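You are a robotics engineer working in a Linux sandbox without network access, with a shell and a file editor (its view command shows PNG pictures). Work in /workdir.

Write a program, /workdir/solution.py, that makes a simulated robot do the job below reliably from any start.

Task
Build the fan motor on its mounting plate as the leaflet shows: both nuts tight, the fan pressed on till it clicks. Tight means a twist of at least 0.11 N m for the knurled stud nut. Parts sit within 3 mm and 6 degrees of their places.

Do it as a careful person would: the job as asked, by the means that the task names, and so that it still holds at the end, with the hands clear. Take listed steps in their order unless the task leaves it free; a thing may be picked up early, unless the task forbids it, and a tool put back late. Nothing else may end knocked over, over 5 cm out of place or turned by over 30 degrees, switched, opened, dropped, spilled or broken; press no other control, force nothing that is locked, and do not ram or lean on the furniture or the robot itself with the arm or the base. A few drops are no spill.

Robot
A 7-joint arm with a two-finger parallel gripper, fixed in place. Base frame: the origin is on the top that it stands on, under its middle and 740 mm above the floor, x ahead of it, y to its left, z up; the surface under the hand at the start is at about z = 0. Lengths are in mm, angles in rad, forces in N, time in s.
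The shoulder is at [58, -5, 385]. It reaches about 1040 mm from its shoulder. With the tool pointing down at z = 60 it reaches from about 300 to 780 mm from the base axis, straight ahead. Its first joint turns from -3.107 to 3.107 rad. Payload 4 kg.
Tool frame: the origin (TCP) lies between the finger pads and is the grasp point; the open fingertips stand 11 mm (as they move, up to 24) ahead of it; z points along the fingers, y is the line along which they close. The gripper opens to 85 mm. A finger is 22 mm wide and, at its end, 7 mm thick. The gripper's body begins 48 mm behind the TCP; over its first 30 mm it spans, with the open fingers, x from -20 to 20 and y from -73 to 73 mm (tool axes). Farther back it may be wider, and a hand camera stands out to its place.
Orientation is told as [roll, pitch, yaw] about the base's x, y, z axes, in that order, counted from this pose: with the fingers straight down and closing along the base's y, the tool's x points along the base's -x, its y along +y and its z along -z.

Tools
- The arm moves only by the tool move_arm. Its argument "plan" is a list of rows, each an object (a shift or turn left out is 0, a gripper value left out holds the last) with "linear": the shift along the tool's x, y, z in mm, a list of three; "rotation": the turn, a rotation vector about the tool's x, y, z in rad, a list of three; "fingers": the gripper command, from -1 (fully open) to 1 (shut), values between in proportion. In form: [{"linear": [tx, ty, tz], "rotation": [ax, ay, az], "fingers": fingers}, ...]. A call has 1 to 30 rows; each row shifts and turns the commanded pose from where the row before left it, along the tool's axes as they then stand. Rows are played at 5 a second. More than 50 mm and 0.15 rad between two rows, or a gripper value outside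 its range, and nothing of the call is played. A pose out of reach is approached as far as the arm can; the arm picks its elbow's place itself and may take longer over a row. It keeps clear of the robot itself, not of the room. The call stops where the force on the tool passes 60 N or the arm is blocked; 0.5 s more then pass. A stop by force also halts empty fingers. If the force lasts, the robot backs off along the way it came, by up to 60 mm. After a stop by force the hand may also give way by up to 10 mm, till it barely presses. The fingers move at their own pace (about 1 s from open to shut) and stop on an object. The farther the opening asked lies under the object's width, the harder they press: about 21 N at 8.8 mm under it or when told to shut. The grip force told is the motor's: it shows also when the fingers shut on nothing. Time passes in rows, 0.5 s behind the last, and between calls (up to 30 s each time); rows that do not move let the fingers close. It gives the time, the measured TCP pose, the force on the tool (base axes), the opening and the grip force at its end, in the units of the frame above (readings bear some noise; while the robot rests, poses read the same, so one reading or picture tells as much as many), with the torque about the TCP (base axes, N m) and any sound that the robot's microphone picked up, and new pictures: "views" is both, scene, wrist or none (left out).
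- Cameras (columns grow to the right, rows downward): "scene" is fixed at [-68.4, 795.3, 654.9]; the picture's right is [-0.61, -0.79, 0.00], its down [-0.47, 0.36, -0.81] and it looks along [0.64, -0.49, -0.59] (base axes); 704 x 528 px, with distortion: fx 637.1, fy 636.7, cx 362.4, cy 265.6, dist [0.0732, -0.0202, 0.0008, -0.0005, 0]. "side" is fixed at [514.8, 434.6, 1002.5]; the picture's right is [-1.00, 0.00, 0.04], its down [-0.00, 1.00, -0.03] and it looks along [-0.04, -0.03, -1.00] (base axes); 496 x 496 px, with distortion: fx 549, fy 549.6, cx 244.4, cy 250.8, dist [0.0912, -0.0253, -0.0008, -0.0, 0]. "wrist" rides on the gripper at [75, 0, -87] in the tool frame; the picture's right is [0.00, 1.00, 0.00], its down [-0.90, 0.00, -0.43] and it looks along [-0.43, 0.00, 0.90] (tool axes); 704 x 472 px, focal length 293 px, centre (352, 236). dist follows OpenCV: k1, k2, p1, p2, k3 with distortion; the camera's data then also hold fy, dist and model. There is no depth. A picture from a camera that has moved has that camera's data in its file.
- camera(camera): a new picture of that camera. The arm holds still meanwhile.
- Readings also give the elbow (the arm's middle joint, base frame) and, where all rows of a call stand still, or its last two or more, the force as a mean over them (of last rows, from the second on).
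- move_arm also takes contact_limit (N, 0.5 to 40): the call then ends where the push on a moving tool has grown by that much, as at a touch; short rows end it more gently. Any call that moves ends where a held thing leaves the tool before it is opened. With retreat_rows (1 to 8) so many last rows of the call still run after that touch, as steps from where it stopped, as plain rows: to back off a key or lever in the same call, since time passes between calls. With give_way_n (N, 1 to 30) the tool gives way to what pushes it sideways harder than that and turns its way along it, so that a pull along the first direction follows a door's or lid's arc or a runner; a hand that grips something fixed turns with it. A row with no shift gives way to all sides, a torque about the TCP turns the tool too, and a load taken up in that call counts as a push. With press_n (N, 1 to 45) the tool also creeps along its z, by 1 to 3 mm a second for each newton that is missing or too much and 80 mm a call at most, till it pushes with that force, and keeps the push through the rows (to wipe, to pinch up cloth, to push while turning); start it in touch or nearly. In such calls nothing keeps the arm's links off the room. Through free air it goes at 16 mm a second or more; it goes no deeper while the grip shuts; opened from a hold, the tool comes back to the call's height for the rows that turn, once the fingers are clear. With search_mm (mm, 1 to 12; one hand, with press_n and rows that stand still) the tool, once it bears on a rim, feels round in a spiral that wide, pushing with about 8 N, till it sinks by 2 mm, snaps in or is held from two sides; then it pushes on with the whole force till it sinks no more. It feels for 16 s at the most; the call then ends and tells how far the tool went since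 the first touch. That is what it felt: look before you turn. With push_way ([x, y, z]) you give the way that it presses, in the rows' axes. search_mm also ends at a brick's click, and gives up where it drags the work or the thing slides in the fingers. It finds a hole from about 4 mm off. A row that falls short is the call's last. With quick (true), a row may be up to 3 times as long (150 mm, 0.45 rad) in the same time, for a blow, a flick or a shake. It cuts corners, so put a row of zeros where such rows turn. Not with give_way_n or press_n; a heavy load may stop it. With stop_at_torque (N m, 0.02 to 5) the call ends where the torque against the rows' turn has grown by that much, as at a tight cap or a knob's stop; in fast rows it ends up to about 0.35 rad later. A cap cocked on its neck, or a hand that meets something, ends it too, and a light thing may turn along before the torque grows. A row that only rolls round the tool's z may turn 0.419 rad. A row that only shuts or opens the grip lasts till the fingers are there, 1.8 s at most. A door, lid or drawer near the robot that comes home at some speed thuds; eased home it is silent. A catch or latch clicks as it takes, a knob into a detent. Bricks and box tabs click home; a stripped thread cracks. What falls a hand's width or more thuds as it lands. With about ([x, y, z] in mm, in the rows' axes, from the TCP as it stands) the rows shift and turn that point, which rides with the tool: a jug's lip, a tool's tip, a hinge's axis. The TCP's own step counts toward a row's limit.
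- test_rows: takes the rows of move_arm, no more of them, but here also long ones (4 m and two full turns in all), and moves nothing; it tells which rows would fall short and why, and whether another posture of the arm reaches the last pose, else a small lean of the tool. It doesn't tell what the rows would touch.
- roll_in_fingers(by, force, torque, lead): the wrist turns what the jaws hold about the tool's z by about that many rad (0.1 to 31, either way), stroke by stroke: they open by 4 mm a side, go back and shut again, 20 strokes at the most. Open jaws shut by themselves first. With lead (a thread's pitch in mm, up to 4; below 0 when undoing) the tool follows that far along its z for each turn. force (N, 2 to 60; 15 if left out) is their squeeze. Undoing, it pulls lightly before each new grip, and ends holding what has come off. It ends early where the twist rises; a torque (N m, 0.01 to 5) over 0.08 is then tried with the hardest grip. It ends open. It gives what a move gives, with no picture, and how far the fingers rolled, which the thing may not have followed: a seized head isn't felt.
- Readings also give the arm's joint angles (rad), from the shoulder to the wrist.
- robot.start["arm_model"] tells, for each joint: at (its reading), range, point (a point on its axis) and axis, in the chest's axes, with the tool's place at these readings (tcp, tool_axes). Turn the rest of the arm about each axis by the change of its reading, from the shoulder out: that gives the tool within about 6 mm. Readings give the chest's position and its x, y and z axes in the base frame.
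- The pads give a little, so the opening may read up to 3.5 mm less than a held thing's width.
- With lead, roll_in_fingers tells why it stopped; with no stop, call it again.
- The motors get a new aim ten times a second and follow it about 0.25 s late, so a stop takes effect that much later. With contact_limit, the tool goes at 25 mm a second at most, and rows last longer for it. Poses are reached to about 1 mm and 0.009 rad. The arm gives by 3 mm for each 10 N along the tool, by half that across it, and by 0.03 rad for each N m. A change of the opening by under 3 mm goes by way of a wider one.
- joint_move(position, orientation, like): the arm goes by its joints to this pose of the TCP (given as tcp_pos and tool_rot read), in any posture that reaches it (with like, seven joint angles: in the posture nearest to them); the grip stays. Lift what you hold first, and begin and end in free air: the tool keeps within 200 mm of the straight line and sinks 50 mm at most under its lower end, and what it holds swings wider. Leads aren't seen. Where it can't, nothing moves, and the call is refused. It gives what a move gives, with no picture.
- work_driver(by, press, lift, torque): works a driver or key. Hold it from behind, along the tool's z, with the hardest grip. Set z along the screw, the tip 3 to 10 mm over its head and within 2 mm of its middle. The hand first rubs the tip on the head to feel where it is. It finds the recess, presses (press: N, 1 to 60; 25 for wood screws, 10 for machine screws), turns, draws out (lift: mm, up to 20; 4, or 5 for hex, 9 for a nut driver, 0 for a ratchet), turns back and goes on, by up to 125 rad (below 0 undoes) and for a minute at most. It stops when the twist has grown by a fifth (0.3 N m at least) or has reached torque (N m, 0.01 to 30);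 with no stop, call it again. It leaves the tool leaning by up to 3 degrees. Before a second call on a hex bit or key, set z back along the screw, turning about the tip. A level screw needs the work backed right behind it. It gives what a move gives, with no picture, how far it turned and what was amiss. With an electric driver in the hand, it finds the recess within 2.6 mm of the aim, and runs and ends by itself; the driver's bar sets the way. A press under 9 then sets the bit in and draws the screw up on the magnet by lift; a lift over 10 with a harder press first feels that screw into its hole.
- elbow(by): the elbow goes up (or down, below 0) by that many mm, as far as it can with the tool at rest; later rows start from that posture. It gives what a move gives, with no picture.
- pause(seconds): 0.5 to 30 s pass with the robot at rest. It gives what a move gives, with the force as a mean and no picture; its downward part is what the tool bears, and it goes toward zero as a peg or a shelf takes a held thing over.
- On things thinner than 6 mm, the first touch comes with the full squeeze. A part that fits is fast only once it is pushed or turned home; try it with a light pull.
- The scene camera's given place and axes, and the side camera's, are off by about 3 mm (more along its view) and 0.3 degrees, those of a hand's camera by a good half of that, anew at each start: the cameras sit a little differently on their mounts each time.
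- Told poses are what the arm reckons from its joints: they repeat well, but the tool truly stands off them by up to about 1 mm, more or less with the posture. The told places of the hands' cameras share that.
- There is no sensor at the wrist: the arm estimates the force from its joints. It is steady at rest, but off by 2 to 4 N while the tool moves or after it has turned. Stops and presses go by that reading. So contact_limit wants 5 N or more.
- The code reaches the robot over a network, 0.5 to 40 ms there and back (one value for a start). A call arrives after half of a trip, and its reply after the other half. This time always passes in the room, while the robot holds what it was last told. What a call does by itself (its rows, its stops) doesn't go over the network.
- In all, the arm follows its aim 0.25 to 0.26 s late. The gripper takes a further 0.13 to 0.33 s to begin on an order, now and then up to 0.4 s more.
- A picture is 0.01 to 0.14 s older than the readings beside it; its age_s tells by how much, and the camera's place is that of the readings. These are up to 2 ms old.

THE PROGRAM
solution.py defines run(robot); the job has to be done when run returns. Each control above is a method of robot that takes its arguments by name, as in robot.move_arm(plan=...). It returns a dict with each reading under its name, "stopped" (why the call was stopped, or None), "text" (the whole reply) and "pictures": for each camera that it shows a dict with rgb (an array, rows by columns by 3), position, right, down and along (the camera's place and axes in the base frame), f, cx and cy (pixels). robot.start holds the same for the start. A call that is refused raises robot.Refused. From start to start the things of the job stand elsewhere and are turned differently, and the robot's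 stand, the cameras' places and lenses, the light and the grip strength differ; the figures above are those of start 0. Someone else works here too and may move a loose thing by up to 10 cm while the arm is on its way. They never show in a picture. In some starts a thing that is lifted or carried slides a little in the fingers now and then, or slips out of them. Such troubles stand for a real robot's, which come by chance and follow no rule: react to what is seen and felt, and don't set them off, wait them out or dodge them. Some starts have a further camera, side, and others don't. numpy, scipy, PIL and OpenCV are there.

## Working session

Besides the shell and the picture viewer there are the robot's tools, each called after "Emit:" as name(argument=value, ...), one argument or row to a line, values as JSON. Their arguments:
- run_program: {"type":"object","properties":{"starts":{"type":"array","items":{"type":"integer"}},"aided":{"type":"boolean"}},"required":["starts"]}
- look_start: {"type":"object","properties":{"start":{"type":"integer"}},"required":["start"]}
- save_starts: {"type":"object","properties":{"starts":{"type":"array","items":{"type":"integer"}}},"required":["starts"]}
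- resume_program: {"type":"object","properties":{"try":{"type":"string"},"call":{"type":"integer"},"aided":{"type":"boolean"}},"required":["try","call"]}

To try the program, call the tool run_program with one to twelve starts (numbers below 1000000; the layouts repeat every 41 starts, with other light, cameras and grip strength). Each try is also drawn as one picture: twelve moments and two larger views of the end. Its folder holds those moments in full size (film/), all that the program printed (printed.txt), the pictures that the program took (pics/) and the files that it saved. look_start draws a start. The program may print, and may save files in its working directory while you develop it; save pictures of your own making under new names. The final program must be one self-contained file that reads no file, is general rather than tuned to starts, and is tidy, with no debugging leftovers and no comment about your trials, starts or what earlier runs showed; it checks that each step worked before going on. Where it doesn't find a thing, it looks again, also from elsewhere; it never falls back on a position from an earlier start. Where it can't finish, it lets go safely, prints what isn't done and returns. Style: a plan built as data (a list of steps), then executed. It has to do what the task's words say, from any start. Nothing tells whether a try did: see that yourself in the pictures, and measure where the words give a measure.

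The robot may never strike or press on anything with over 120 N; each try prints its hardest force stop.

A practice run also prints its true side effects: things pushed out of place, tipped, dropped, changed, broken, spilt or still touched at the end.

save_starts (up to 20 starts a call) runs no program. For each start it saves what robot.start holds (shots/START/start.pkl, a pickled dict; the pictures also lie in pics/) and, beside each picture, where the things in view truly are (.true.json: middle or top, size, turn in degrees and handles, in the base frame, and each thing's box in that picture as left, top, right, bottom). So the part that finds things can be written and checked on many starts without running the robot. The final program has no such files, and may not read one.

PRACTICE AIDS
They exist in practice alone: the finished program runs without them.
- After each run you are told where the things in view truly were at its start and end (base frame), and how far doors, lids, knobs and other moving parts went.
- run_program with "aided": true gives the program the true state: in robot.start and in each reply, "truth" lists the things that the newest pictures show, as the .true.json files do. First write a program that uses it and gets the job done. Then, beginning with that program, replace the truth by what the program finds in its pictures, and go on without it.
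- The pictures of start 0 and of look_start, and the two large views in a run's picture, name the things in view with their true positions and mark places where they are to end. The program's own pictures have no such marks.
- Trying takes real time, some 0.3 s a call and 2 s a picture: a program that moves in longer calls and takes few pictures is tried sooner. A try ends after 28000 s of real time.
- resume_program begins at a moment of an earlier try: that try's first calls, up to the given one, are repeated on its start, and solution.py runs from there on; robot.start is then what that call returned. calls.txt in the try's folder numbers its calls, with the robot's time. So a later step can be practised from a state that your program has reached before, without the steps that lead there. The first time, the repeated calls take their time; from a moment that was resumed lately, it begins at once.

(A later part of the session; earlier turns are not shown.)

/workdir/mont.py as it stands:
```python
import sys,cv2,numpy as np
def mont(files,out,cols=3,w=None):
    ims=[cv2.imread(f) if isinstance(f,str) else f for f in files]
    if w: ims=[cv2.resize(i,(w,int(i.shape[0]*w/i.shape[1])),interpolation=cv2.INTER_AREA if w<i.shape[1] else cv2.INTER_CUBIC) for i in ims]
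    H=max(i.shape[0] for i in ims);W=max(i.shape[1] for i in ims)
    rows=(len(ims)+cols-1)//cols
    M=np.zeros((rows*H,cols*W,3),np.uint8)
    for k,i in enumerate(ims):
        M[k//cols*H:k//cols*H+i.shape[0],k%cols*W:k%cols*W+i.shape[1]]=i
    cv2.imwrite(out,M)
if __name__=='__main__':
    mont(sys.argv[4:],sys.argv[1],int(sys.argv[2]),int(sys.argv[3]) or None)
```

```bash
cd /workdir; cat src/a_geometry.py src/b_parts.py src/c_vision.py
```

```text
import re
from collections import namedtuple

import cv2
import numpy as np
from scipy import ndimage
from scipy.spatial.transform import Rotation

# ---------------------------------------------------------------- geometry

X, Y, Z = np.eye(3)
DOWN = np.diag([-1.0, 1.0, -1.0])


def turn(axis, angle=1.0):
    return Rotation.from_rotvec(np.asarray(axis, float) * angle).as_matrix()


def rotvec(rot):
    return Rotation.from_matrix(rot).as_rotvec()


def norm(v):
    return np.linalg.norm(v, axis=-1)


def unit(v):
    return v / np.maximum(norm(v), 1e-9)[..., None]


def grid(middle, reach, step, z):
    """A level square of points."""
    flat = np.mgrid[-reach:reach:step, -reach:reach:step].transpose(1, 2, 0) + np.asarray(middle[:2], float)
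    return np.insert(flat, 2, z, axis=2)


class Pose:
    """A rigid placement; called on points, it carries them to the outer frame."""

    def __init__(self, pos=(0, 0, 0), rot=np.eye(3)):
        self.pos, self.rot = np.array(pos, float), rot

    def __call__(self, points):
        return np.asarray(points) @ self.rot.T + self.pos

    def __matmul__(self, other):
        return Pose(self(other.pos), self.rot @ other.rot)

    def __add__(self, shift):
        return Pose(self.pos + shift, self.rot)

    def inverse(self):
        return Pose(-self.pos @ self.rot, self.rot.T)

    def at_height(self, z):
        return Pose([*self.pos[:2], z], self.rot)

    @property
    def yaw(self):
        return np.arctan2(-self.rot[0, 1], self.rot[1, 1])

    @property
    def tilt(self):
        return np.arccos(np.clip(self.rot[2, 2], -1, 1))


Prism = namedtuple("Prism", "outline low high holes marks pose matt", defaults=((), (), Pose(), False))
ROUND = 36


def disc(diameter, x=0.0):
    angles = np.arange(ROUND) * 2 * np.pi / ROUND
    return np.c_[np.cos(angles), np.sin(angles)] * diameter / 2 + [x, 0]


def box(x0, x1, y0, y1):
    return np.array([(x0, y0), (x1, y0), (x1, y1), (x0, y1)], float)


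def mirrored(*right_half):
    return np.array([*right_half, *[(-x, y) for x, y in reversed(right_half)]], float)


def prism_edges(prism, spacing=2.0):
    """Samples along a prism's edges: point, tangent and the two faces' normals."""
    samples = []
    loops = [prism.outline, *(hole[::-1] for hole in prism.holes), *prism.marks]
    for loop in loops:
        corners = np.c_[loop, np.zeros(len(loop))]
        sides = np.roll(corners, -1, 0) - corners
        tangents = unit(sides)
        normals = np.cross(tangents, Z)
        ends = np.cumsum(norm(sides))
        count = max(16, int(ends[-1] / spacing))
        for along in (np.arange(count) + 0.5) * ends[-1] / count:
            i = np.searchsorted(ends, along)
            point = corners[i] + sides[i] + tangents[i] * (along - ends[i])
            samples.append((point + prism.high * Z, tangents[i], normals[i], Z))
            samples.append((point + prism.low * Z, tangents[i], normals[i], -Z))
        if loop is prism.outline:
            for z in np.arange(prism.low + 1.5, prism.high - 1, spacing):
                samples += [(c + z * Z, Z, normals[i - 1], normals[i]) for i, c in enumerate(corners)]
    samples = np.array(samples) @ prism.pose.rot.T
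    samples[:, 0] += prism.pose.pos
    return samples


def prism_points(prism):
    """Points that fill a prism, a millimetre apart."""
    low = np.floor(prism.outline.min(0))
    mask = np.zeros(np.ceil((prism.outline.max(0) - low) * 4 + 1).astype(int)[::-1], np.uint8)
    cv2.fillPoly(mask, [np.int32(np.round((loop - low) * 4)) for loop in (prism.outline, *prism.holes)], 1)
    flat = np.argwhere(mask[::4, ::4].T) + low
    heights = np.linspace(prism.low + 0.4, prism.high - 0.4, int(prism.high - prism.low) + 1)
    return prism.pose(np.c_[np.tile(flat, (len(heights), 1)), np.repeat(heights, len(flat))])


class Shape:
    """A solid made of prisms, with the edges that a camera can see on it."""

    def __init__(self, *prisms):
        self.prisms = prisms
        self.points = np.concatenate([prism_points(p) for p in prisms])
        self.low = np.floor(self.points.min(0)) - 2
        self.size = np.ptp(self.points, axis=0)
        self.middle = self.points.min(0) + self.size / 2
        self.cells = np.zeros((self.size + 6).astype(int), bool)
        self.cells[tuple(np.round(self.points - self.low).astype(int).T)] = True
        edges = [prism_edges(p) for p in prisms]
        matt = np.repeat([p.matt for p in prisms], [len(e) for e in edges])
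        edges = np.concatenate(edges)
        outer = ~self.holds(self.beside(edges))
        self.edges, self.matt = edges[outer], matt[outer]

    @staticmethod
    def beside(edges):
        return edges[:, 0] + 1.2 * unit(edges[:, 2] + edges[:, 3])

    def holds(self, points):
        cells = np.clip((points - self.low + 0.5).astype(int), 0, np.array(self.cells.shape) - 1)
        return self.cells[cells[..., 0], cells[..., 1], cells[..., 2]]

    def hides(self, points, eye):
        sight = unit(eye - points)
        nearest = ((self.middle - points) * sight).sum(1) - norm(self.size) / 2
        steps = np.maximum(nearest, 0.5) + np.arange(0, norm(self.size), 1.5)[:, None]
        return self.holds(points + steps[..., None] * sight).any(0)

    def outline(self, pose, eye, exact=True):
        """Points and tangents, in the base frame, of the visible rims of upward faces."""
        eye, up = pose.inverse()(eye), pose.rot[2]
        point, tangent, first, second = self.edges.transpose(1, 0, 2)
        sight = eye - point
        smooth = (first * second).sum(1) > 0.97
        grazed = ((first * sight).sum(1) * (second * sight).sum(1) < 0) & (abs(tangent @ up) < 0.7)
        edges = self.edges[np.where(smooth | self.matt, grazed, np.maximum(first @ up, second @ up) > 0.5)]
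        if exact:
            edges = edges[~self.hides(self.beside(edges), eye)]
        return pose(edges[:, 0]), edges[:, 1] @ pose.rot.T

    def tops(self, pose):
        """Its highest points, 2 mm apart, in the base frame."""
        points = pose(self.points)
        points = points[np.argsort(-points[:, 2])]
        return points[np.unique(points[:, :2] // 2 @ [1, 4096], return_index=True)[1]]

    def placed(self, pose):
        return [p._replace(pose=pose @ p.pose) for p in self.prisms]


# ---------------------------------------------------------------- the parts and the plan

STUD = 29
STUD_TOP = 104
SHAFT_TOP = 126
TABLE, BOARD, PLATE_TOP = 0, 8, 10
STUD_HOLES = [disc(6, -STUD), disc(6, STUD)]
BLADE = np.array([(8, -4.1), (34.2, -16), (40.1, -9.4), (42.2, 0), (40.1, 9.4), (34.2, 16), (8, 4.1)])
ON_SIDE = turn(Y, np.pi / 2)

# period: the turn after which the part looks the same (0 for a round one)
# stock: the height of its foot where it is laid out
# reversible: whether it is the same upside down
# grip: how it is held upright; fallen: how it is held when it has tipped over
Part = namedtuple("Part", "name shape period stock reversible grip fallen", defaults=(False, None, None))
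# rot: how the part lies; the fingers then close along y, across this width, on this point of it
Grip = namedtuple("Grip", "width point rot", defaults=(np.eye(3),))

PLATE = Part("mounting plate", Shape(
    Prism(box(-61.8, 61.8, -47.9, 79.8), 0.8, PLATE_TOP, matt=True),
    Prism(box(30, 37, 30, 54), PLATE_TOP, 47.7),
    Prism(box(-37, -30, 30, 54), PLATE_TOP, 47.7),
    Prism(box(-16, 16, 32, 52), PLATE_TOP, 40.7),
    *(Prism(disc(14, x), PLATE_TOP, 26) for x in (-STUD, STUD)),
    *(Prism(disc(4.5, x), PLATE_TOP, STUD_TOP) for x in (-STUD, STUD)),
), 2 * np.pi, TABLE)

BRACKET = Part("bearing bracket", Shape(
    Prism(mirrored((8, -12.3), (37.2, -6.2), (37.2, 6.2), (8, 12.3)), 0, 8, [*STUD_HOLES, disc(7)], [disc(14.8)]),
), np.pi, 15, True, Grip(24, (0, 0, 1.5)))

SPACER = Part("spacer", Shape(
    Prism(disc(12.8), 0, 14, [disc(6.2)]),
), 0, BOARD, True, Grip(13, (0, 0, 6.5)), Grip(13, (0, 0, 7), ON_SIDE))

FRAME = Part("frame", Shape(
    Prism(mirrored((31.1, -22.4), (36.2, -17.2), (36.2, 54.2), (24, 54.2), (24, 48.2), (28.2, 48.2),
                   (28.2, 35.8), (24, 35.8), (24, 20)), 0, 18, [*STUD_HOLES, disc(32)]),
), 2 * np.pi, BOARD, False, Grip(42, (0, -1.1, 7)))

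COIL = Part("coil", Shape(
    Prism(box(20.1, 22.1, -13, 13), 0, 32),
    Prism(box(-22.1, -20.1, -13, 13), 0, 32),
    Prism(box(-28, 28, -5.9, 5.9), 7.2, 24.8),
    Prism(box(-20, 20, -11.6, 11.6), 4, 28),
), np.pi, BOARD, True, Grip(26, (0, 0, 22)), Grip(56, (0, 0, 16), turn(Z, np.pi / 2) @ turn(X, np.pi / 2)))

ROTOR = Part("rotor", Shape(
    Prism(disc(4.4), 0, 106),
    Prism(disc(12), 14.6, 58.4),
    Prism(disc(27.7), 24.6, 48.4),
), 0, 10, False, Grip(6, (0, 0, 66)), Grip(6, (0, 0, 80), ON_SIDE))

NUT = Part("nut", Shape(
    Prism(disc(15.5), 0, 12, [disc(6.2)]),
), 0, BOARD, True, Grip(16, (0, 0, 6.5)), Grip(16, (0, 0, 6), ON_SIDE))

FAN = Part("fan", Shape(
    Prism(disc(16), 0, 26),
    *(Prism(BLADE, -0.6, 0.6, pose=Pose(6.2 * Z, turn(Z, 0.4 * np.pi * k + np.pi) @ turn(X, 0.315)))
      for k in range(5)),
), 0.4 * np.pi, BOARD, False, Grip(18, (0, 0, 19)))

# seat: the place of the part's foot on the plate; entries: the heights at which it meets a pin or a bore
Step = namedtuple("Step", "action what part seat entries", defaults=((),))

PLAN = [
    Step("mount", "the lower bracket", BRACKET, (0, 0, 26), [STUD_TOP]),
    Step("mount", "the first lower spacer", SPACER, (STUD, 0, 34), [STUD_TOP]),
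    Step("mount", "the second lower spacer", SPACER, (-STUD, 0, 34), [STUD_TOP]),
    Step("mount", "the frame", FRAME, (0, 0, 48), [STUD_TOP]),
    Step("mount", "the coil", COIL, (0, 42, 41), [59]),
    Step("mount", "the rotor", ROTOR, (0, 0, 20), [42, 34]),
    Step("mount", "the first upper spacer", SPACER, (STUD, 0, 66), [STUD_TOP]),
    Step("mount", "the second upper spacer", SPACER, (-STUD, 0, 66), [STUD_TOP]),
    Step("mount", "the upper bracket", BRACKET, (0, 0, 80), [SHAFT_TOP, STUD_TOP]),
    Step("mount", "the first nut", NUT, (STUD, 0, 93), [STUD_TOP]),
    Step("tighten", "the first nut", NUT, (STUD, 0, 88)),
    Step("mount", "the second nut", NUT, (-STUD, 0, 93), [STUD_TOP]),
    Step("tighten", "the second nut", NUT, (-STUD, 0, 88)),
    Step("mount", "the fan", FAN, (0, 0, 114), [SHAFT_TOP]),
    Step("press", "the fan", FAN, (0, 0, 114)),
]


# ---------------------------------------------------------------- seeing

CAMERA = Pose([75.05, 0, -87.35], turn(Y, -0.4447) @ turn(Z, np.pi / 2))


def fingertip(opening):
    """How far the fingertips stand ahead of the TCP."""
    return np.sqrt(57.5 ** 2 - (opening / 2 - 5.5) ** 2) - 33


class View:
    """A picture of the hand camera, with the pose that it was taken from."""

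    def __init__(self, picture, opening=85, mount_error=np.zeros(6), cast=1):
        axes = np.array([picture["right"], picture["down"], picture["along"]], float).T
        self.told = Pose(picture["position"], turn(rotvec(axes)))
        self.tool, self.opening = self.told @ CAMERA.inverse(), opening
        self.correct(mount_error)
        self.focal = picture["f"]
        self.centre = np.array([picture["cx"], picture["cy"]]) - 0.5
        rgb = cv2.GaussianBlur(np.asarray(picture["rgb"], np.float32), (0, 0), 0.7)
        grey = rgb.mean(2, keepdims=True)
        self.image = grey + 2.5 * (rgb - grey)
        self.size = np.array(rgb.shape[1::-1])
        red, green, blue = (cv2.GaussianBlur(rgb, (0, 0), 0.7) / cast).transpose(2, 0, 1)
        self.board = (blue > 1.35 * red + 4) & (blue > 1.24 * green + 2)
        self.table = (green > 1.09 * red + 1) & (green > 0.98 * blue) & (blue > 0.97 * red)
        self.ground = self.board | self.table

    def correct(self, mount_error):
        self.mount_error = mount_error
        self.camera = self.told @ Pose(mount_error[:3], turn(mount_error[3:]))

    def project(self, points):
        seen = self.camera.inverse()(points)
        return self.centre + self.focal * seen[..., :2] / np.maximum(seen[..., 2:], 1)

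    def on_plane(self, pixels, z):
        flat = (np.asarray(pixels) - self.centre) / self.focal
        rays = flat @ self.camera.rot[:, :2].T + self.camera.rot[:, 2]
        return self.camera.pos + rays * (z - self.camera.pos[2]) / np.minimum(rays[..., 2:], -0.01)

    def shows(self, points):
        """Which points are in the picture and not behind the gripper."""
        pixels = self.project(points)
        shown = ((pixels > 4) & (pixels < self.size - 5)).all(-1)
        to_tool = self.tool.inverse()
        eye = to_tool(self.camera.pos)
        rays = to_tool(points) - eye
        for x in (13, 0, -13):
            share = (x - eye[0]) / np.minimum(rays[..., 0], -1e-6)
            y, z = eye[1] + share * rays[..., 1], eye[2] + share * rays[..., 2]
            finger = (abs(y) > self.opening / 2 - 1) & (z < fingertip(self.opening) + 3)
            shown &= ~((share < 1) & (finger | (z < -35)))
        return shown

    def lookup(self, layer, points):
        column, row = np.clip(np.round(self.project(points)).astype(int), 0, self.size - 1).T
        return layer[row, column].T

    def boards(self):
        """The middles of the blue boards on which the parts are laid out."""
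        floor = grid((400, 0), 700, 4, BOARD)
        labels, count = ndimage.label(ndimage.binary_closing(self.lookup(self.board, floor), np.ones((9, 9))))
        patches = (floor[labels == label] for label in range(1, count + 1))
        return [patch.mean(0) for patch in patches if 500 < len(patch) < 3500]

    def surroundings(self):
        """Points of a steep bank that stands in for the leaflet and all else that isn't bench."""
        floor = grid(self.camera.pos, 500, 6, TABLE)
        other = ndimage.binary_opening(~self.lookup(self.ground, floor), np.ones((3, 3)))
        labels, _ = ndimage.label(other)
        other &= np.bincount(labels.ravel())[labels] > 1500
        other = ndimage.binary_fill_holes(other)
        floor[..., 2] = np.minimum(12 * ndimage.distance_transform_edt(other), 280)
        return floor[other]

    def edges(self, shape, pose, blockers=(), exact=True):
        """The shape's visible edge points, their pixels and the edges' normals in the picture."""
        points, tangents = shape.outline(pose, self.camera.pos, exact)
        if exact:
            keep = self.shows(points)
            for other, place in blockers:
                inside = place.inverse()
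                keep &= ~other.hides(inside(points + Z), inside(self.camera.pos))
            points, tangents = points[keep], tangents[keep]
        pixels = self.project(points)
        return points, pixels, unit(self.project(points + 0.1 * tangents) - pixels)[:, ::-1] * [1, -1]

    def nearest_edges(self, pixels, normals, reach):
        """How far along each normal the picture has an edge, and how strong that is."""
        steps = np.arange(-reach - 1, reach + 1.01, 0.5)
        profile = 0
        for side in (-1, 0, 1):
            at = np.float32((pixels + side * normals[:, ::-1] * [1, -1])[:, None] + steps[:, None] * normals[:, None])
            profile = profile + cv2.remap(self.image, at, None, cv2.INTER_CUBIC, borderMode=cv2.BORDER_REPLICATE) / 3
        slope, steps = norm(profile[:, 2:] - profile[:, :-2]), steps[2:-2]
        before, here, after = slope[:, :-2], slope[:, 1:-1], slope[:, 2:]
        strength = np.where((here >= before) & (here > after), here, 0)
        offset = steps + np.clip(0.25 * (before - after) / np.minimum(before - 2 * here + after, -1e-6), -0.5, 0.5)
        best = np.arange(len(pixels)), np.argmax(np.sqrt(strength) * np.exp(-(steps / reach) ** 2), 1)
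        return offset[best], strength[best]

    def edge_directions(self):
        """For each pixel, twice its edge's direction as a complex number no longer than 1."""
        slope = (cv2.Sobel(self.image, -1, 1, 0) + 1j * cv2.Sobel(self.image, -1, 0, 1)) / 8
        return ((slope ** 2).sum(2) / ((abs(slope) ** 2).sum(2) + 100)).astype(np.complex64)


Match = namedtuple("Match", "score pose")


def fit(views, shape, pose, slack, blockers=(), reach=5, heading=0.0, mount_slack=np.zeros(6)):
    """Moves a shape till its edges lie on the pictures' edges.

    slack holds the uncertainty of its shift and turn, in axes turned by heading; mount_slack holds
    that of the camera on the hand. The score is the share of its edges that the pictures bear out.
    """
    scale, change, score = np.diag(np.r_[slack, mount_slack]), np.zeros(12), 0
    scale[:6] = np.kron(np.eye(2), turn(Z, heading)) @ scale[:6]
    mount_error = views[0].mount_error
    for reach in (reach, reach, 0.5 * reach + 1, 3, 2, 2):
        now = Pose(pose.pos + change[:3], turn(change[3:6]) @ pose.rot)
        rows = []
        for view in views:
            view.correct(mount_error + change[6:])
            points, pixels, normals = view.edges(shape, now, blockers)
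            if len(points) >= 8:
                seen = view.camera.inverse()(points)
                local = view.focal / seen[:, 2:] * np.c_[normals, -(normals * seen[:, :2]).sum(1) / seen[:, 2]]
                pull = local @ view.camera.rot.T
                offset, strength = view.nearest_edges(pixels, normals, reach)
                rows.append(np.c_[offset, strength, pull, np.cross(points - now.pos, pull),
                                  -local, -np.cross(seen, local)])
        if not rows:
            return Match(0, pose)
        rows = np.concatenate(rows)
        offset, strength, slopes = rows[:, 0], rows[:, 1] ** 2, rows[:, 2:]
        score = np.mean(strength / (strength + 36) * np.exp(-(offset / 0.8) ** 2))
        weighted = (slopes @ scale).T * strength / (strength + 100) / (1 + (4 * offset / reach) ** 2)
        change = scale @ np.linalg.solve(weighted @ slopes @ scale + np.eye(12), weighted @ (offset + slopes @ change))
    return Match(score, Pose(pose.pos + change[:3], turn(change[3:6]) @ pose.rot))


def best(matches):
    return max(matches, key=lambda match: match.score)


def flat_slack(part, pose, shift=5, lift=0):
    """The uncertainty of a part that rests on something level."""
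    return [shift, shift, lift, 0, 0, 0.02 * shift if part.period or pose.tilt > 1 else 0]


def resting(part, rot, floor):
    """The height of a part's origin when it lies on a floor, turned by rot."""
    return floor if rot[2, 2] > 0.9 else floor + 0.5 - (part.shape.points @ rot[2]).min()


def detect(view, part, floor, allowed, rot=np.eye(3), count=14):
    """The best matches, all over a picture, of a part that rests on a floor, at allowed places."""
    shape, height = part.shape, resting(part, rot, floor)
    period = part.period if rot[2, 2] > 0.9 else np.pi * (2 - part.reversible)
    extent = np.ptp(shape.edges[:, 0] @ rot.T, axis=0)[:2]
    level = np.median(shape.outline(Pose(height * Z, rot), 1000 * Z)[0][:, 2])
    yaw_step = min(7 * (view.camera.pos[2] - level) / view.focal / norm(extent), 0.25)
    rots = [turn(Z, yaw) @ rot for yaw in np.linspace(0, period, int(period / yaw_step) + 1, endpoint=False)]
    directions = view.edge_directions().ravel()
    tile = 48 if norm(extent) > 45 else 20
    shifts = np.mgrid[0:tile:2, 0:tile:2].reshape(2, -1).T - tile // 2

    def under(pixel, rot):
        return Pose(view.on_plane(pixel, level) - rot @ shape.middle, rot).at_height(height)

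    found = []
    for column, row in np.mgrid[0:view.size[0]:tile, 0:int(0.7 * view.size[1]):tile].reshape(2, -1).T:
        middle = np.array([column, row]) + tile // 2
        if np.count_nonzero(~view.ground[row:row + tile, column:column + tile]) < 8:
            continue
        for trial in rots:
            _, pixels, normals = view.edges(shape, under(middle, trial), exact=False)
            some = slice(None, None, len(pixels) // 70 + 1)
            index = (np.round(pixels[some]).astype(int) @ [1, view.size[0]]) + (shifts @ [1, view.size[0]])[:, None]
            scores = (directions.take(index, mode="clip") @ (normals[some] @ [1, -1j]) ** 2).real / index.shape[1]
            found.append((scores.max(), middle + shifts[scores.argmax()], trial))

    guesses = []
    for _, pixel, trial in sorted(found, key=lambda f: -f[0])[:60 * count]:
        pose = under(pixel, trial)
        known = any(norm(pose.pos - p.pos) < 8 and norm(pose.rot[0] - p.rot[0]) < 0.4 for p in guesses)
        if not known and len(guesses) < count and allowed(pose(shape.middle)):
            guesses += [pose] * bool(view.shows(pose(shape.edges[:, 0])).mean() > 0.7)
    distinct = []
    for match in sorted((fit([view], shape, p, flat_slack(part, p), reach=4) for p in guesses), key=lambda m: -m.score):
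        if all(norm(match.pose(shape.middle) - m.pose(shape.middle)) > 0.8 * extent.min() for m in distinct):
            distinct.append(match)
    return distinct
```

```bash
cd /workdir; cat src/d_arm.py; cat hook.py dev.py
```

```text
# ---------------------------------------------------------------- the arm

OPEN = 85
TRAVEL = 165
TOUCH = 10
SHOULDER = np.array([60, 0, 385])


class Setback(Exception):
    """Something went wrong that another attempt may put right."""


class Dropped(Setback):
    """The held part has left the fingers."""


class Failure(Exception):
    """The job cannot go on."""


def hand(pos, yaw=0.0, lean=0.0):
    """A tool pose with the fingers down; a positive lean tips the hand towards its camera."""
    return Pose(pos, turn(Z, yaw) @ turn(Y, -lean) @ DOWN)


def wrist_yaw(tool):
    """The tool's yaw, counted within the wrist's range."""
    return (tool.yaw + 1.5 * np.pi) % (2 * np.pi) - 1.5 * np.pi


def reachable(tool):
    bearing = np.arctan2(tool.pos[1], tool.pos[0])
    return 300 < norm(tool([0, 0, -309.5]) - SHOULDER) < 720 and -4.7 < wrist_yaw(tool) - bearing < 0.02


def above(point, height=TRAVEL):
    """A pose within reach from which the camera looks down on a point."""
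    poses = (hand([point[0] + 20 - back, point[1], height], 0, lean)
             for back in range(0, 200, 20) for lean in np.arange(0, 0.01 + back / 150, 0.05))
    return next(filter(reachable, poses), None)


def way(start, end, shares):
    """Poses between two poses; the wrist turns the way round that stays within its range."""
    first, last = (turn(Z, -wrist_yaw(tool)) @ tool.rot for tool in (start, end))
    swing, lean = wrist_yaw(end) - wrist_yaw(start), rotvec(last @ first.T)
    return [Pose(start.pos + share * (end.pos - start.pos),
                 turn(Z, wrist_yaw(start) + share * swing) @ turn(lean, share) @ first) for share in shares]


def rows_along(poses):
    steps = [before.inverse() @ after for before, after in zip(poses, poses[1:])]
    return [{"linear": step.pos.tolist(), "rotation": rotvec(step.rot).tolist()} for step in steps]


def path(start, end, pace=None):
    """Rows from one pose to another, of pace mm each or else eased in and out."""
    angle = sum(norm(row["rotation"]) for row in rows_along(way(start, end, np.linspace(0, 1, 9))))
    count = int(np.ceil(max(norm(end.pos - start.pos) / (pace or 28), angle / 0.085, 1 if pace else 3)))
    shares = np.linspace(0, 1, count + 1)
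    return rows_along(way(start, end, shares if pace else (1 - np.cos(np.pi * shares)) / 2))


def headroom(tool, opening, tops):
    """How far the hand can sink before it meets one of these points."""
    tip, inner = fingertip(opening), opening / 2
    boxes = np.array([[(-12, inner, tip - 22), (12, inner + 7.5, tip)],
                      [(-13, inner, tip - 40), (13, inner + 17, tip - 22)],
                      [(-20, inner + 3, -48), (20, inner + 40, tip - 40)],
                      [(-21, 0, -78), (21, 74, -48)],
                      [(-45, 0, -140), (100, 55, -76)],
                      [(-50, 0, -330), (50, 50, -140)]])
    points, up = tool.inverse()(tops), tool.rot[2] + 1e-9
    room = np.inf
    for corners in np.concatenate([boxes, boxes * [1, -1, 1]]):
        ends = (corners[:, None] - points) / up
        enter, leave = ends.min(0).max(1), ends.max(0).min(1)
        room = enter[enter < leave].min(initial=room)
    return room


def fingers(opening):
    return {"fingers": float(np.clip(1 - 2 * opening / OPEN, -1, 1))}


class Arm:
    """The robot, moved by poses in the base frame."""

    def __init__(self, robot):
        self.robot, self.reply = robot, robot.start
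        self.bias, self.pictures = np.zeros(6), 0
        self.aim = self.tool
        self.mount_error, self.cast = np.zeros(6), 1
        self.loaded = False
        self.clicked = False

    @property
    def tool(self):
        """The tool's reading, brought into line with the told places of the hand camera."""
        rot = Rotation.from_euler("xyz", self.reply["tool_rot"]).as_matrix() @ DOWN
        return Pose(self.reply["tcp_pos"] + self.bias[:3], turn(self.bias[3:]) @ rot)

    @property
    def opening(self):
        return self.reply["grip_width"]

    def play(self, rows, **options):
        """Plays rows and tells why they were stopped, if they were."""
        self.reply = self.robot.move_arm(plan=rows, **options)
        stopped = self.reply["stopped"] or ""
        self.clicked |= bool(re.search("heard.*(snap|click)", self.reply["text"]))
        if stopped or "out of reach" in self.reply["text"]:
            self.aim = self.tool
        if self.loaded and (self.opening < 2 or "left the tool" in stopped):
            self.loaded = False
            raise Dropped("the part slipped out of the fingers")
        return stopped

    def move(self, target, pace=None, opening=None, **options):
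        rows = path(self.aim, target, pace)
        if opening is not None:
            rows[0].update(fingers(opening))
            rows.append(fingers(opening))
        self.aim = target
        return any(self.play(rows[i:i + 30], **options) for i in range(0, len(rows), 30))

    def go(self, target, opening=None):
        """Moves through free air, and learns from what is left of the way."""
        if self.move(target, opening=opening) or norm(self.tool.pos - target.pos) > 6:
            self.aim = self.tool
            raise Setback("the arm was held up on its way")
        self.aim = Pose(self.aim.pos + 0.4 * (self.tool.pos - self.aim.pos),
                        turn(rotvec(self.tool.rot @ self.aim.rot.T), 0.15) @ self.aim.rot)

    def feel(self, target, pace):
        """Moves till something bears the hand, and tells whether something does."""
        for _ in range(12):
            before = self.tool.pos
            if not self.move(target, pace, contact_limit=TOUCH):
                return False
            if norm(self.tool.pos - before) < 1:
                break
            pace = min(pace, 2)
        return True

    def rise(self, height=TRAVEL):
        if self.aim.pos[2] < height - 3:
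            self.go(self.aim.at_height(height))

    def grip(self, opening):
        self.loaded = False
        self.play([fingers(opening)])

    def search(self):
        """Feels round for the hole with the held part, and lets it sink as far as it will."""
        self.play([{}] * 3, press_n=8, search_mm=3, push_way=(-self.aim.rot[2]).tolist())
        self.aim = self.tool

    def let_go(self):
        """Takes the pressure off, opens a little and draws the fingers up."""
        self.loaded = False
        self.move(self.aim.at_height(self.tool.pos[2]), pace=5)
        self.grip(max(self.opening + 5, 11))
        self.move(self.aim + 20 * Z, pace=8)
        self.rise()

    def look(self, tool=None, opening=None):
        if tool:
            self.go(tool, opening)
        picture = self.robot.camera(camera="wrist")["pictures"]["wrist"]
        if not self.pictures:
            palm = np.mean(picture["rgb"][-25:, 320:384], axis=(0, 1))
            self.cast = np.clip(palm / palm[1], 0.87, 1.12)
        view = View(picture, self.opening, self.mount_error, self.cast)
        self.pictures += 1
        self.bias += np.r_[view.tool.pos - self.tool.pos, rotvec(view.tool.rot @ self.tool.rot.T)] / self.pictures
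        return view

    def can_reach(self, *targets):
        poses = [self.aim] + [p for a, b in zip((self.aim, *targets), targets) for p in way(a, b, (0.3, 0.6, 1))]
        return "fall short" not in self.robot.test_rows(plan=rows_along(poses))["text"]

    def unwind(self, position):
        """Brings the arm into the posture that it works in, with the elbow up."""
        self.rise(position[2] + 10)
        self.reply = self.robot.joint_move(position=[float(p) for p in position], orientation=[0, 0, -np.pi / 2],
                                           like=[0.3, 0.5, -0.56, 1.4, 0.28, 1.24, 0.67])
        self.aim = self.tool



# ======== DEV HOOKS
import pickle as _pk, traceback as _tb
np.set_printoptions(precision=1, suppress=True, linewidth=200)
_SUM=[]; _LOG=[]; _TXT=[]; _S=dict(tag='survey',truth=None,line='')
def _p(*a): _TXT.append(' '.join(str(x) for x in a))
def _q(s): _S['line']+=' '+s
class _R:
    def __init__(s,r): s._r=r; s.start=r.start; s.Refused=r.Refused; s.n=0
    def __getattr__(s,k):
        f=getattr(s._r,k)
        def g(**kw):
            r=f(**kw); s.n+=1
            if k=='camera':
                _S['truth']=r.get('truth'); a=_S['job'].arm; p=dict(r['pictures'][kw['camera']]); p.update(name=f"{_S['tag']}#{len(_LOG)}",tcp=a.tool.pos,R=a.tool.rot,truth=r.get('truth'),w=a.opening,e=a.mount_error,plate=_S['job'].bench.plate and vars(_S['job'].bench.plate),held=_S['job'].held and vars(_S['job'].held)); _LOG.append(p); _p(s.n,'pic',p['name'])
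            elif 'tcp_pos' in r:
                ex=[x for x in r['text'].split('\n') if not x.startswith(('clock','tcp_pos','tool_rot','ft_force','torque','grip_width','finger_force','joint','elbow','chest','mean'))]
                _p(s.n,r['clock'],len(kw.get('plan',())),{k:v for k,v in kw.items() if k!='plan'} or '',r['tcp_pos'],r['tool_rot'],'e',np.array(r['tcp_pos'])-_S['job'].arm.aim.pos,'F',r['ft_force'],r['torque'],'w',r['grip_width'],r['finger_force'],ex or '')
            return r
        return g
def _true(part,pose):
    n=part.name.split()[-1]; T=[t for t in _S['truth'] or [] if n in t['name'] and 'board' not in t['name']]
    if not T: return ''
    c=pose(part.shape.middle); t=min(T,key=lambda t:norm(c-t['centre'])); d=c-t['centre']
    return '(%.1f %.1f %.1f)'%tuple(d)
def _wrap(cls,name,after=None,before=None):
    f=getattr(cls,name)
    def g(self,*a,**k):
        if before: before(self,*a)
        r=f(self,*a,**k)
        if after: after(self,r,*a)
        return r
    setattr(cls,name,g)
_fit,_best=fit,best
def fit(*a,**k):
    m=_fit(*a,**k); _S['m']=m
    if _S['tag'].endswith('tighten') and a[1] is NUT.shape: _p('NUT',round(m.score,2),np.round(m.pose.pos,2).tolist(),[(t['centre'],t['yaw']) for t in _S['truth'] or [] if 'nut' in t['name'] and norm(np.subtract(t['centre'],m.pose.pos))<15]); _q('%.2f'%m.pose.pos[2])
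    return m
def best(ms):
    _S['m']=m=_best(ms); return m
_wrap(Job,'__init__',lambda j,r,*a:_S.update(job=j))
def _start(j,step):
    _SUM.append(_S['line']); _S['tag']=f"{[s is step for s in PLAN].index(True)}{step.part.name.split()[-1]}_{step.action}"; _S['line']=f"{j.arm.reply['clock']:.0f} {_S['tag'].replace('_mount','')}"; _p('=====',_S['tag'])
for _n in ('mount','tighten','press'): _wrap(Job,_n,before=_start)
_wrap(Bench,'calibrate',lambda j,r,*a:_q(f"cal {_S['m'].score:.2f} {j.arm.mount_error[:3]} {_S['m'].pose.pos} bias {j.arm.bias[:3]} {j.arm.bias[3:]*1000}"))
_wrap(Bench,'approach',lambda j,r,part,*a:_q(f"A{_S['m'].score:.2f}"+(_true(part,_S['m'].pose) if r else 'X')))
_wrap(Job,'check_hold',lambda j,r,v:_q(f"H{_S['m'].score:.2f}"+_true(j.part,_S['m'].pose)+'s%.1f'%(j.held.pos[2]-_S['h'].pos[2])),lambda j,v:_S.update(h=j.held))
_wrap(Bench,'track_plate',lambda j,r,*v:_q(f"P{_S['m'].score:.2f}"+_true(PLATE,_S['m'].pose).rsplit(' ',1)[0]))
_wrap(Job,'insert',lambda j,r,step:_q(f"F{int(bool(r))} {(j.arm.tool@j.held).pos[2]-step.seat[2]:.1f}"))
_wrap(Job,'is_seated',lambda j,r,step:_q(f"S{_S['m'].score:.2f} {_S['m'].pose.pos[2]-step.seat[2]:.1f}"))
_run=run
def run(robot):
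    try: _run(_R(robot))
    except Failure as e: print('FAIL',e)
    except Exception: print(_tb.format_exc()[-500:])
    finally:
        _SUM.append(_S['line']); open('sum.txt','w').write('\n'.join(_SUM)+'\n'); _pk.dump(_LOG,open('log.pkl','wb')); open('trace.txt','w').write('\n'.join(_TXT))
import os; os.environ['OPENBLAS_NUM_THREADS']='1'
import pickle,glob,time,sys
for f in sorted(glob.glob('/workdir/src/[a-z]_*.py')): exec(compile(open(f).read(),f,'exec'))
from mont import mont
np.set_printoptions(precision=2,suppress=True,linewidth=200)
def load(d): return {p['name']:p for p in pickle.load(open(d+'/log.pkl','rb'))[::-1]}
RUNS=sorted(glob.glob('/workdir/runs/014_*'))+[f'/workdir/runs/013_start{s}' for s in (1,3,8,12)]
CAL=pickle.load(open('/workdir/cal.pkl','rb'))
def truth(p,n): return [t for t in p['truth'] if n in t['name'] and ('board' in n or 'board' not in t['name'])]
PARTS=dict(bracket=BRACKET,spacer=SPACER,frame=FRAME,coil=COIL,rotor=ROTOR,nut=NUT,fan=FAN,plate=PLATE)
def tpose(t,n):
    R=turn(Z,np.radians(t['yaw']+180)); return Pose(np.array([*t['centre'][:2],t['foot_top_z'][0]])+R@{'fan':[2,0,0],'frame':[0,-15.9,0],'plate':[0,-16,0]}.get(n,[0,0,0]),R)
def V(p,e=np.zeros(6)):
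    v=View(p,p['w'],e[:6]); v.rgb=p['rgb']; return v
def draw(v,items,k=1,box=None):
    im=cv2.resize(np.ascontiguousarray(v.rgb[:,:,::-1]),None,fx=k,fy=k,interpolation=cv2.INTER_CUBIC)
    for it in items:
        for u in v.edges(*it)[1]: cv2.circle(im,tuple(np.int32(((u+.5)*k-.5)*8)),6,(0,0,255),-1,cv2.LINE_AA,3)
    if box is not None:
        c=np.clip(v.project(box[0]),box[1],v.size-box[1]).astype(int); im=im[(c[1]-box[1])*k:(c[1]+box[1])*k,(c[0]-box[1])*k:(c[0]+box[1])*k]
    return im
```

```bash
cd /workdir; cat src/e_job.py
```

```text
# ---------------------------------------------------------------- finding things

SEEN = 0.5
LEANS = sorted([*np.arange(-0.4, 0.41, 0.02), 0.5, 0.65, -0.5, -0.65, -0.9], key=abs)


def grip_for(part, pose):
    return part.fallen if pose.tilt > 1 else part.grip


def turned_over(part, pose):
    return pose @ Pose(2 * part.shape.middle[2] * Z, turn(X, np.pi))


def slant(part, held):
    """The angle between the fingers and the downward axis of a part held at this pose."""
    along = -held.rot[2, 2]
    return np.arccos(np.clip(abs(along) if part.reversible else along, -1, 1))


def grasp_on(point, width, floor, yaw, lean):
    """The tool pose that has the pads' lower end on a point, with the fingertips off the floor."""
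    tool = hand(point, yaw, lean) @ Pose([-10 * np.sin(lean), 0, 4 - fingertip(width)])
    return tool + max(0, floor + 1.5 - tool([11 * np.sign(lean), 0, fingertip(width)])[2]) * Z


class Bench:
    """What is known of the plate and the loose parts, and the looking that keeps it up to date."""

    def __init__(self, arm):
        self.arm = arm
        self.motor = PLATE.shape
        self.plate = self.middle = self.surroundings = None
        self.boards = []
        self.sighted = {}

    def survey(self):
        """Finds the plate and the parts from high up, beginning where the scene camera shows the boards."""
        arm = self.arm
        boards = View(arm.robot.start["pictures"]["scene"]).boards()
        spots = [np.mean(boards, axis=0)] if len(boards) == 2 else []
        spots += [520 * turn(Z, bearing)[:, 0] for bearing in (0.6, 1.0, 0.2)]
        arm.unwind([*spots[0][:2], 380])
        for spot in spots:
            overview = arm.look(hand(spot - 25 * Y, -np.pi / 2).at_height(340), OPEN)
            self.middle, self.boards, self.surroundings = spot, overview.boards(), overview.surroundings()
            matches = detect(overview, PLATE, TABLE, self.on_bench)
            if matches and matches[0].score > 0.4 and self.calibrate(overview, matches[0].pose):
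                views = [arm.look(tool) for tool in (above(spot, 200) for spot in self.boards) if tool]
                for part in {step.part.name: step.part for step in PLAN}.values():
                    self.note(part, [m for view in views for m in detect(view, part, part.stock, self.in_sight(view))])
                return
            arm.rise(340)
        raise Failure("the mounting plate is not to be seen")

    def calibrate(self, overview, plate):
        """Looks at the plate from three sides, for its place and for how the camera sits on the hand."""
        middle = plate(PLATE.shape.middle)
        views = [self.arm.look(hand(middle + 15 * turn(Z, yaw)[:, 0], yaw).at_height(150))
                 for yaw in (-np.pi / 2, -np.pi, 0)]
        for reach in (12, 5):
            score, plate = fit([*views, overview], PLATE.shape, plate, [10, 10, 0.7, 0, 0, 0.2], reach=reach,
                               mount_slack=[2, 2, 3, 0.003, 0.003, 0.003])
        if score > SEEN:
            self.plate, self.arm.mount_error = plate, overview.mount_error
        return score > SEEN

    def on_bench(self, point):
        clear = norm(self.surroundings[:, :2] - point[:2]).min(initial=99) > 6
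        return clear and norm(point - self.middle) < 440 and above(point) is not None

    def on_plate(self, point):
        return PLATE.shape.holds(self.plate.inverse()([*point[:2], PLATE_TOP / 2]))

    def in_sight(self, view):
        """A test for places on the bench that the motor doesn't hide in this view."""
        inside = self.plate.inverse()
        return lambda point: self.on_bench(point) and not self.motor.hides(inside([point]), inside(view.camera.pos))[0]

    def track_plate(self, view, load=()):
        """Follows the plate, which is loose, in a new picture, and tells whether it is still near its place."""
        match = fit([view], PLATE.shape, self.plate, [3, 3, 0, 0, 0, 0.02], [(self.motor, self.plate), *load], reach=6)
        if match.score > 0.45:
            self.plate = match.pose
        return match.score > 0.45

    def find_plate(self):
        """Looks for the plate round where it last stood."""
        middle = Pose(PLATE.shape.middle)
        for tool in self.lookouts(self.plate(middle.pos), 260):
            self.arm.rise(260)
            view = self.arm.look(tool)
            matches = [fit([view], self.motor, match.pose @ middle @ Pose(rot=turn(Z, yaw)) @ middle.inverse(),
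                           flat_slack(PLATE, match.pose))
                       for match in detect(view, PLATE, self.plate.pos[2], self.on_bench)[:3]
                       for yaw in np.arange(4) * np.pi / 2]
            if matches and best(matches).score > 0.45:
                self.plate = best(matches).pose
                return
        raise Failure("the mounting plate is no longer to be seen")

    def lookouts(self, first, height):
        """Poses for searching the bench, beginning at a point."""
        known = sorted([*self.boards, self.plate.pos], key=lambda spot: norm(spot - first))
        farther = [spot + shift for shift in ((-70, 90, 0), (90, -40, 0)) for spot in known]
        return [above(spot, height) for spot in (first, *known, *farther) if self.on_bench(spot)]

    def note(self, part, matches):
        """Keeps the likely places of a part: the sure ones first, and those by their distance from the plate."""
        self.sighted[part.name] = [(part, m.pose) for m in sorted(
            matches, key=lambda m: (min(-round(m.score, 1), 0) if m.score < 0.62 else -1, norm(m.pose.pos - self.plate.pos)))
            if m.score > 0.45]

    def sightings(self, part):
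        """Yields places where a part may be: first the one known, then those from new pictures."""
        if self.sighted[part.name]:
            yield self.sighted[part.name].pop(0)[1]
        for tool in self.lookouts(self.arm.tool.pos, 200):
            self.arm.rise()
            view = self.arm.look(tool, OPEN)
            self.note(part, [self.settle([view], part, match.pose) for grip in (part.grip, part.fallen) if grip
                             for match in detect(view, part, BOARD, self.in_sight(view), grip.rot)[:6]])
            while self.sighted[part.name]:
                yield self.sighted[part.name].pop(0)[1]

    def settle(self, views, part, pose):
        """Fits a part on whichever floor suits the views best."""
        sight = views[-1].camera.pos - pose(part.shape.middle)
        floors = {PLATE_TOP} if self.on_plate(pose(part.shape.middle)) else {part.stock, BOARD, TABLE}
        guesses = [pose + sight / sight[2] * (resting(part, pose.rot, floor) - pose.pos[2]) for floor in floors]
        return best(fit(views, part.shape, guess @ Pose(x * X), flat_slack(part, pose), [(self.motor, self.plate)])
                    for guess in guesses for x in ((0, -2, 2) if part is COIL else (0,)))

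    def clutter(self, view, part, pose, floor):
        """Points over whatever lies round a part."""
        points = grid(pose(part.shape.middle), 70, 2, floor)
        inside = pose.inverse()
        own = part.shape.hides(inside(points.reshape(-1, 3)), inside(view.camera.pos)).reshape(points.shape[:2])
        taken = ~view.lookup(view.ground if floor > TABLE + 3 else view.table, points)
        return points[ndimage.binary_opening(taken & ~ndimage.binary_dilation(own, iterations=2))] + 12 * Z

    def choose_grasp(self, part, pose, view):
        """The grasp that has room, is in reach and holds the part nearest to upright; None if there is none."""
        grip = grip_for(part, pose)
        floor = min(pose(part.shape.points)[:, 2].min() - 0.4, PLATE_TOP if self.on_plate(pose.pos) else BOARD)
        any_way = part.period < np.pi and grip is part.grip
        yaws = np.arange(12) * np.pi / 6 if any_way else Pose(rot=pose.rot @ grip.rot.T).yaw + np.array([0, np.pi])
        tools = [grasp_on(pose(grip.point), grip.width, floor, yaw, lean) for yaw in yaws for lean in LEANS]
        rotors = [ROTOR.shape.tops(place) for _, place in self.sighted[ROTOR.name][:1] if part is not ROTOR]
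        motor, tall = self.motor.tops(self.plate), np.concatenate([self.surroundings, *rotors])
        clutter, opening = self.clutter(view, part, pose, floor), grip.width + 10

        def cost(tool):
            return (10 * slant(part, tool.inverse() @ pose) + 0.3 * abs(wrist_yaw(tool))
                    + 12 * (headroom(tool, opening, tall) < 0)
                    + 4 * (headroom(tool, opening, clutter) < 0) + (headroom(tool, opening + 8, clutter) < 0))

        return next((tool for tool in sorted(filter(reachable, tools), key=cost)
                     if headroom(tool, opening, motor) > -1 and self.arm.can_reach(tool + 100 * Z, tool)), None)

    def approach(self, part, pose):
        """Brings the open fingers over a sighted part. Gives its pose and the grasp, or None if it isn't there."""
        arm = self.arm
        arm.rise()
        far = arm.look(above(pose(part.shape.middle)), OPEN)
        score, pose = self.settle([far], part, pose)
        grasp = score > SEEN and self.choose_grasp(part, pose, far)
        if not grasp:
            return None
        self.hover(part, pose, grasp)
        score, pose = self.settle([arm.look(), far], part, pose)
        grasp = score > SEEN and self.choose_grasp(part, pose, far)
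        if not grasp:
            return None
        self.hover(part, pose, grasp)
        return pose, grasp

    def hover(self, part, pose, grasp):
        grip = grip_for(part, pose)
        over = grasp + (pose(part.shape.points)[:, 2].max() - pose(grip.point)[2] + 14) * Z
        if norm(over.pos - self.arm.aim.pos) > 15 or norm(rotvec(over.rot @ self.arm.aim.rot.T)) > 0.1:
            self.arm.rise()
            self.arm.go(over.at_height(max(over.pos[2], 150)), grip.width + 10)
        self.arm.go(over, grip.width + 10)

    def free_spot(self):
        """The middle of the widest bare stretch of table near the plate."""
        self.arm.rise(240)
        view = self.arm.look(above(self.plate.pos, 240))
        floor = grid(self.plate.pos, 260, 5, TABLE)
        room = 5 * ndimage.distance_transform_edt(ndimage.binary_closing(view.lookup(view.table, floor)) & view.shows(floor))
        merit = np.minimum(room, 75) - 0.1 * norm(floor - self.plate.pos)
        spots = floor.reshape(-1, 3)[np.argsort(-merit.ravel())]
        return next(spot for spot in spots if reachable(hand(spot * 1.08 + 50 * Z)))


# ---------------------------------------------------------------- the job

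ATTEMPTS = 8
STROKE = 1.56
NUT_SQUEEZE = 30


class Job:
    def __init__(self, robot):
        self.arm = Arm(robot)
        self.bench = Bench(self.arm)
        self.part = self.held = None

    def pick(self, part):
        arm = self.arm
        found = next(filter(None, (self.bench.approach(part, pose) for pose in self.bench.sightings(part))), None)
        if not found:
            raise Failure(f"no {part.name} is to be seen where the hand can take it")
        pose, grasp = found
        grip = grip_for(part, pose)
        arm.feel(grasp, 5)
        if arm.tool.pos[2] > grasp.pos[2] + 3:
            raise Setback("the fingers met something beside the part")
        arm.grip(0)
        if abs(arm.opening - grip.width) > 2:
            arm.grip(min(arm.opening + 10, OPEN))
            raise Setback("the fingers did not close on the part as they should")
        held = arm.tool.inverse() @ pose
        if part.period >= np.pi or grip is part.fallen:
            across = held.rot @ grip.rot[1]
            squared = turn(np.cross(across, Y), np.sign(across[1])) @ held.rot
        else:
            squared = held.rot
        arm.loaded, self.part, self.held = True, part, Pose(held(grip.point) * [1, 0, 1] - squared @ grip.point, squared)
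        arm.move(grasp + 25 * Z, pace=5)
        arm.rise(SHAFT_TOP + 14 + norm(self.held.pos))

    def check_hold(self, view):
        """Sees how the held part sits in the fingers, in which it may have slid."""
        pose = view.tool @ self.held
        slack = [0.15, 1, 5, 0, 0, 0.01 * bool(self.part.period)]
        score, pose = best(fit([view], self.part.shape, pose + slide * Z, slack, heading=view.tool.yaw, reach=4)
                           for slide in (0, -3, -6, -9))
        if score > 0.4:
            self.held = view.tool.inverse() @ pose

    def placing(self, targets, liked_yaw):
        """The best tool pose that has the held part at one of these poses, and how far above it the hand must stop."""
        tops = self.bench.motor.tops(self.bench.plate)
        tools = filter(reachable, (target @ self.held.inverse() for target in targets))
        options = [(tool, max(0, -headroom(tool, self.arm.opening, tops))) for tool in tools]
        options.sort(key=lambda option: option[1] + 3 * abs(wrist_yaw(option[0]) - liked_yaw))
        return next((option for option in options if self.arm.can_reach(option[0] + 100 * Z, option[0])), (None, 0))

    def insert(self, step):
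        """Lowers the held part to its seat and lets go; tells whether it was felt to rest there."""
        arm, bench, part = self.arm, self.bench, step.part
        seats = [bench.plate @ Pose(step.seat, turn(Z, yaw)) for yaw in np.arange(0, 6.28, part.period or np.pi / 18)]
        goal, short = self.placing(seats, bench.plate.yaw - np.pi * (part is NUT))
        seat = bench.plate.inverse() @ goal @ self.held

        def at(height):
            return bench.plate @ seat.at_height(height) @ self.held.inverse()

        top = max(*step.entries, STUD_TOP)
        arm.go(at(SHAFT_TOP + 14))
        view = arm.look(at(top + 14))
        self.check_hold(view)
        if not bench.track_plate(view, [(part.shape, view.tool @ self.held)]):
            bench.find_plate()
            raise Setback("the plate has moved")
        for height in (top + 9, top + 6):
            arm.go(at(height))
        for entry in step.entries:
            arm.feel(at(entry + 3), 4)
            arm.move(at(entry - 4), pace=1)
            if arm.tool.pos[2] > arm.aim.pos[2] + 2.3:
                arm.move(at(entry + 0.5), pace=5)
                arm.search()
                seat = seat + (bench.plate.inverse()((arm.tool @ self.held).pos) - seat.pos)
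                if seat.pos[2] > entry - 3:
                    raise Setback("the part does not go onto its place")
                break
        if arm.aim.pos[2] > at(step.seat[2] + short + 4).pos[2]:
            arm.feel(at(step.seat[2] + short + 4), 4)
        if short < 3:
            arm.feel(at(step.seat[2] - 4.5), 1)
        felt = abs(arm.tool.pos[2] - at(step.seat[2]).pos[2]) < 2.2
        arm.let_go()
        return felt

    def is_seated(self, step):
        """Whether a picture shows the part on its seat."""
        bench, part = self.bench, step.part
        self.arm.rise()
        view = self.arm.look(above(bench.plate(step.seat) - 20 * X, TRAVEL), OPEN)
        if not bench.track_plate(view):
            bench.find_plate()
        seats = [bench.plate @ Pose(step.seat, turn(Z, yaw)) for yaw in np.arange(0, 1.26 if part is FAN else 0.1, 0.1)]
        score, pose = best(fit([view], part.shape, seat, [0.2, 1, 3, 0, 0, 0.05 * bool(part.period)],
                               [(bench.motor, bench.plate)]) for seat in seats)
        return score > SEEN and norm(pose.pos - seats[0].pos) < 3.5

    def mount(self, step):
        arm, bench = self.arm, self.bench
        for _ in range(ATTEMPTS):
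            try:
                if not arm.loaded:
                    self.pick(step.part)
                arm.clicked = False
                felt = self.insert(step)
                seated = self.is_seated(step) or felt
            except Setback as setback:
                print(f"Mounting {step.what}: {setback}.")
                seated = False
                if not arm.loaded:
                    bench.sighted[step.part.name] = []
                    arm.let_go()
                    seated = bench.on_plate(arm.tool.pos) and self.is_seated(step)
                else:
                    arm.rise(SHAFT_TOP + 14 + norm(self.held.pos))
            if seated:
                bench.motor = Shape(*bench.motor.prisms, *step.part.shape.placed(Pose(step.seat)))
                return
        raise Failure("it could not be put on its place")

    def tighten(self, step):
        """Turns a nut in quarter turns till it sinks no more and the fingers slip on it."""
        arm, plate, width = self.arm, self.bench.plate, NUT.grip.width
        nut = plate @ Pose(step.seat) + 5 * Z
        shut = 0
        for turns in range(13):
            place = [*nut.pos[:2], nut.pos[2] + 3 + fingertip(width)]
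            start, end = (hand(place, plate.yaw - np.pi + side * STROKE / 2) for side in (1, -1))
            if not turns:
                arm.go(end.at_height(TRAVEL), width + 6)
            views = [arm.look(end), arm.look(start)]
            before = nut.pos[2]
            score, nut = fit(views, NUT.shape, nut + -0.4 * Z, [2, 2, 2, 0, 0, 0], [(PLATE.shape, plate)])
            if turns > 4 and before - nut.pos[2] < 0.3 and nut.pos[2] < step.seat[2] + 2:
                return arm.rise()
            for stroke in range(4):
                if stroke:
                    arm.play([{"rotation": [0, 0, -STROKE / 4]}] * 4)
                arm.grip(shut)
                if not shut and arm.reply["finger_force"] > NUT_SQUEEZE + 2:
                    shut = width - 8.8 * NUT_SQUEEZE / arm.reply["finger_force"]
                arm.play([{"rotation": [0, 0, STROKE / 4]}] * 4)
                arm.grip(width + 6)
            arm.aim = arm.aim @ Pose(rot=turn(Z, STROKE))
        raise Failure("the nut does not come tight")

    def press(self, step):
        if not self.arm.clicked:
            raise Failure("no click")


def run(robot):
    job = Job(robot)
    job.bench.survey()
    for step in PLAN:
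        getattr(job, step.action)(step)
    job.arm.rise(250)
```

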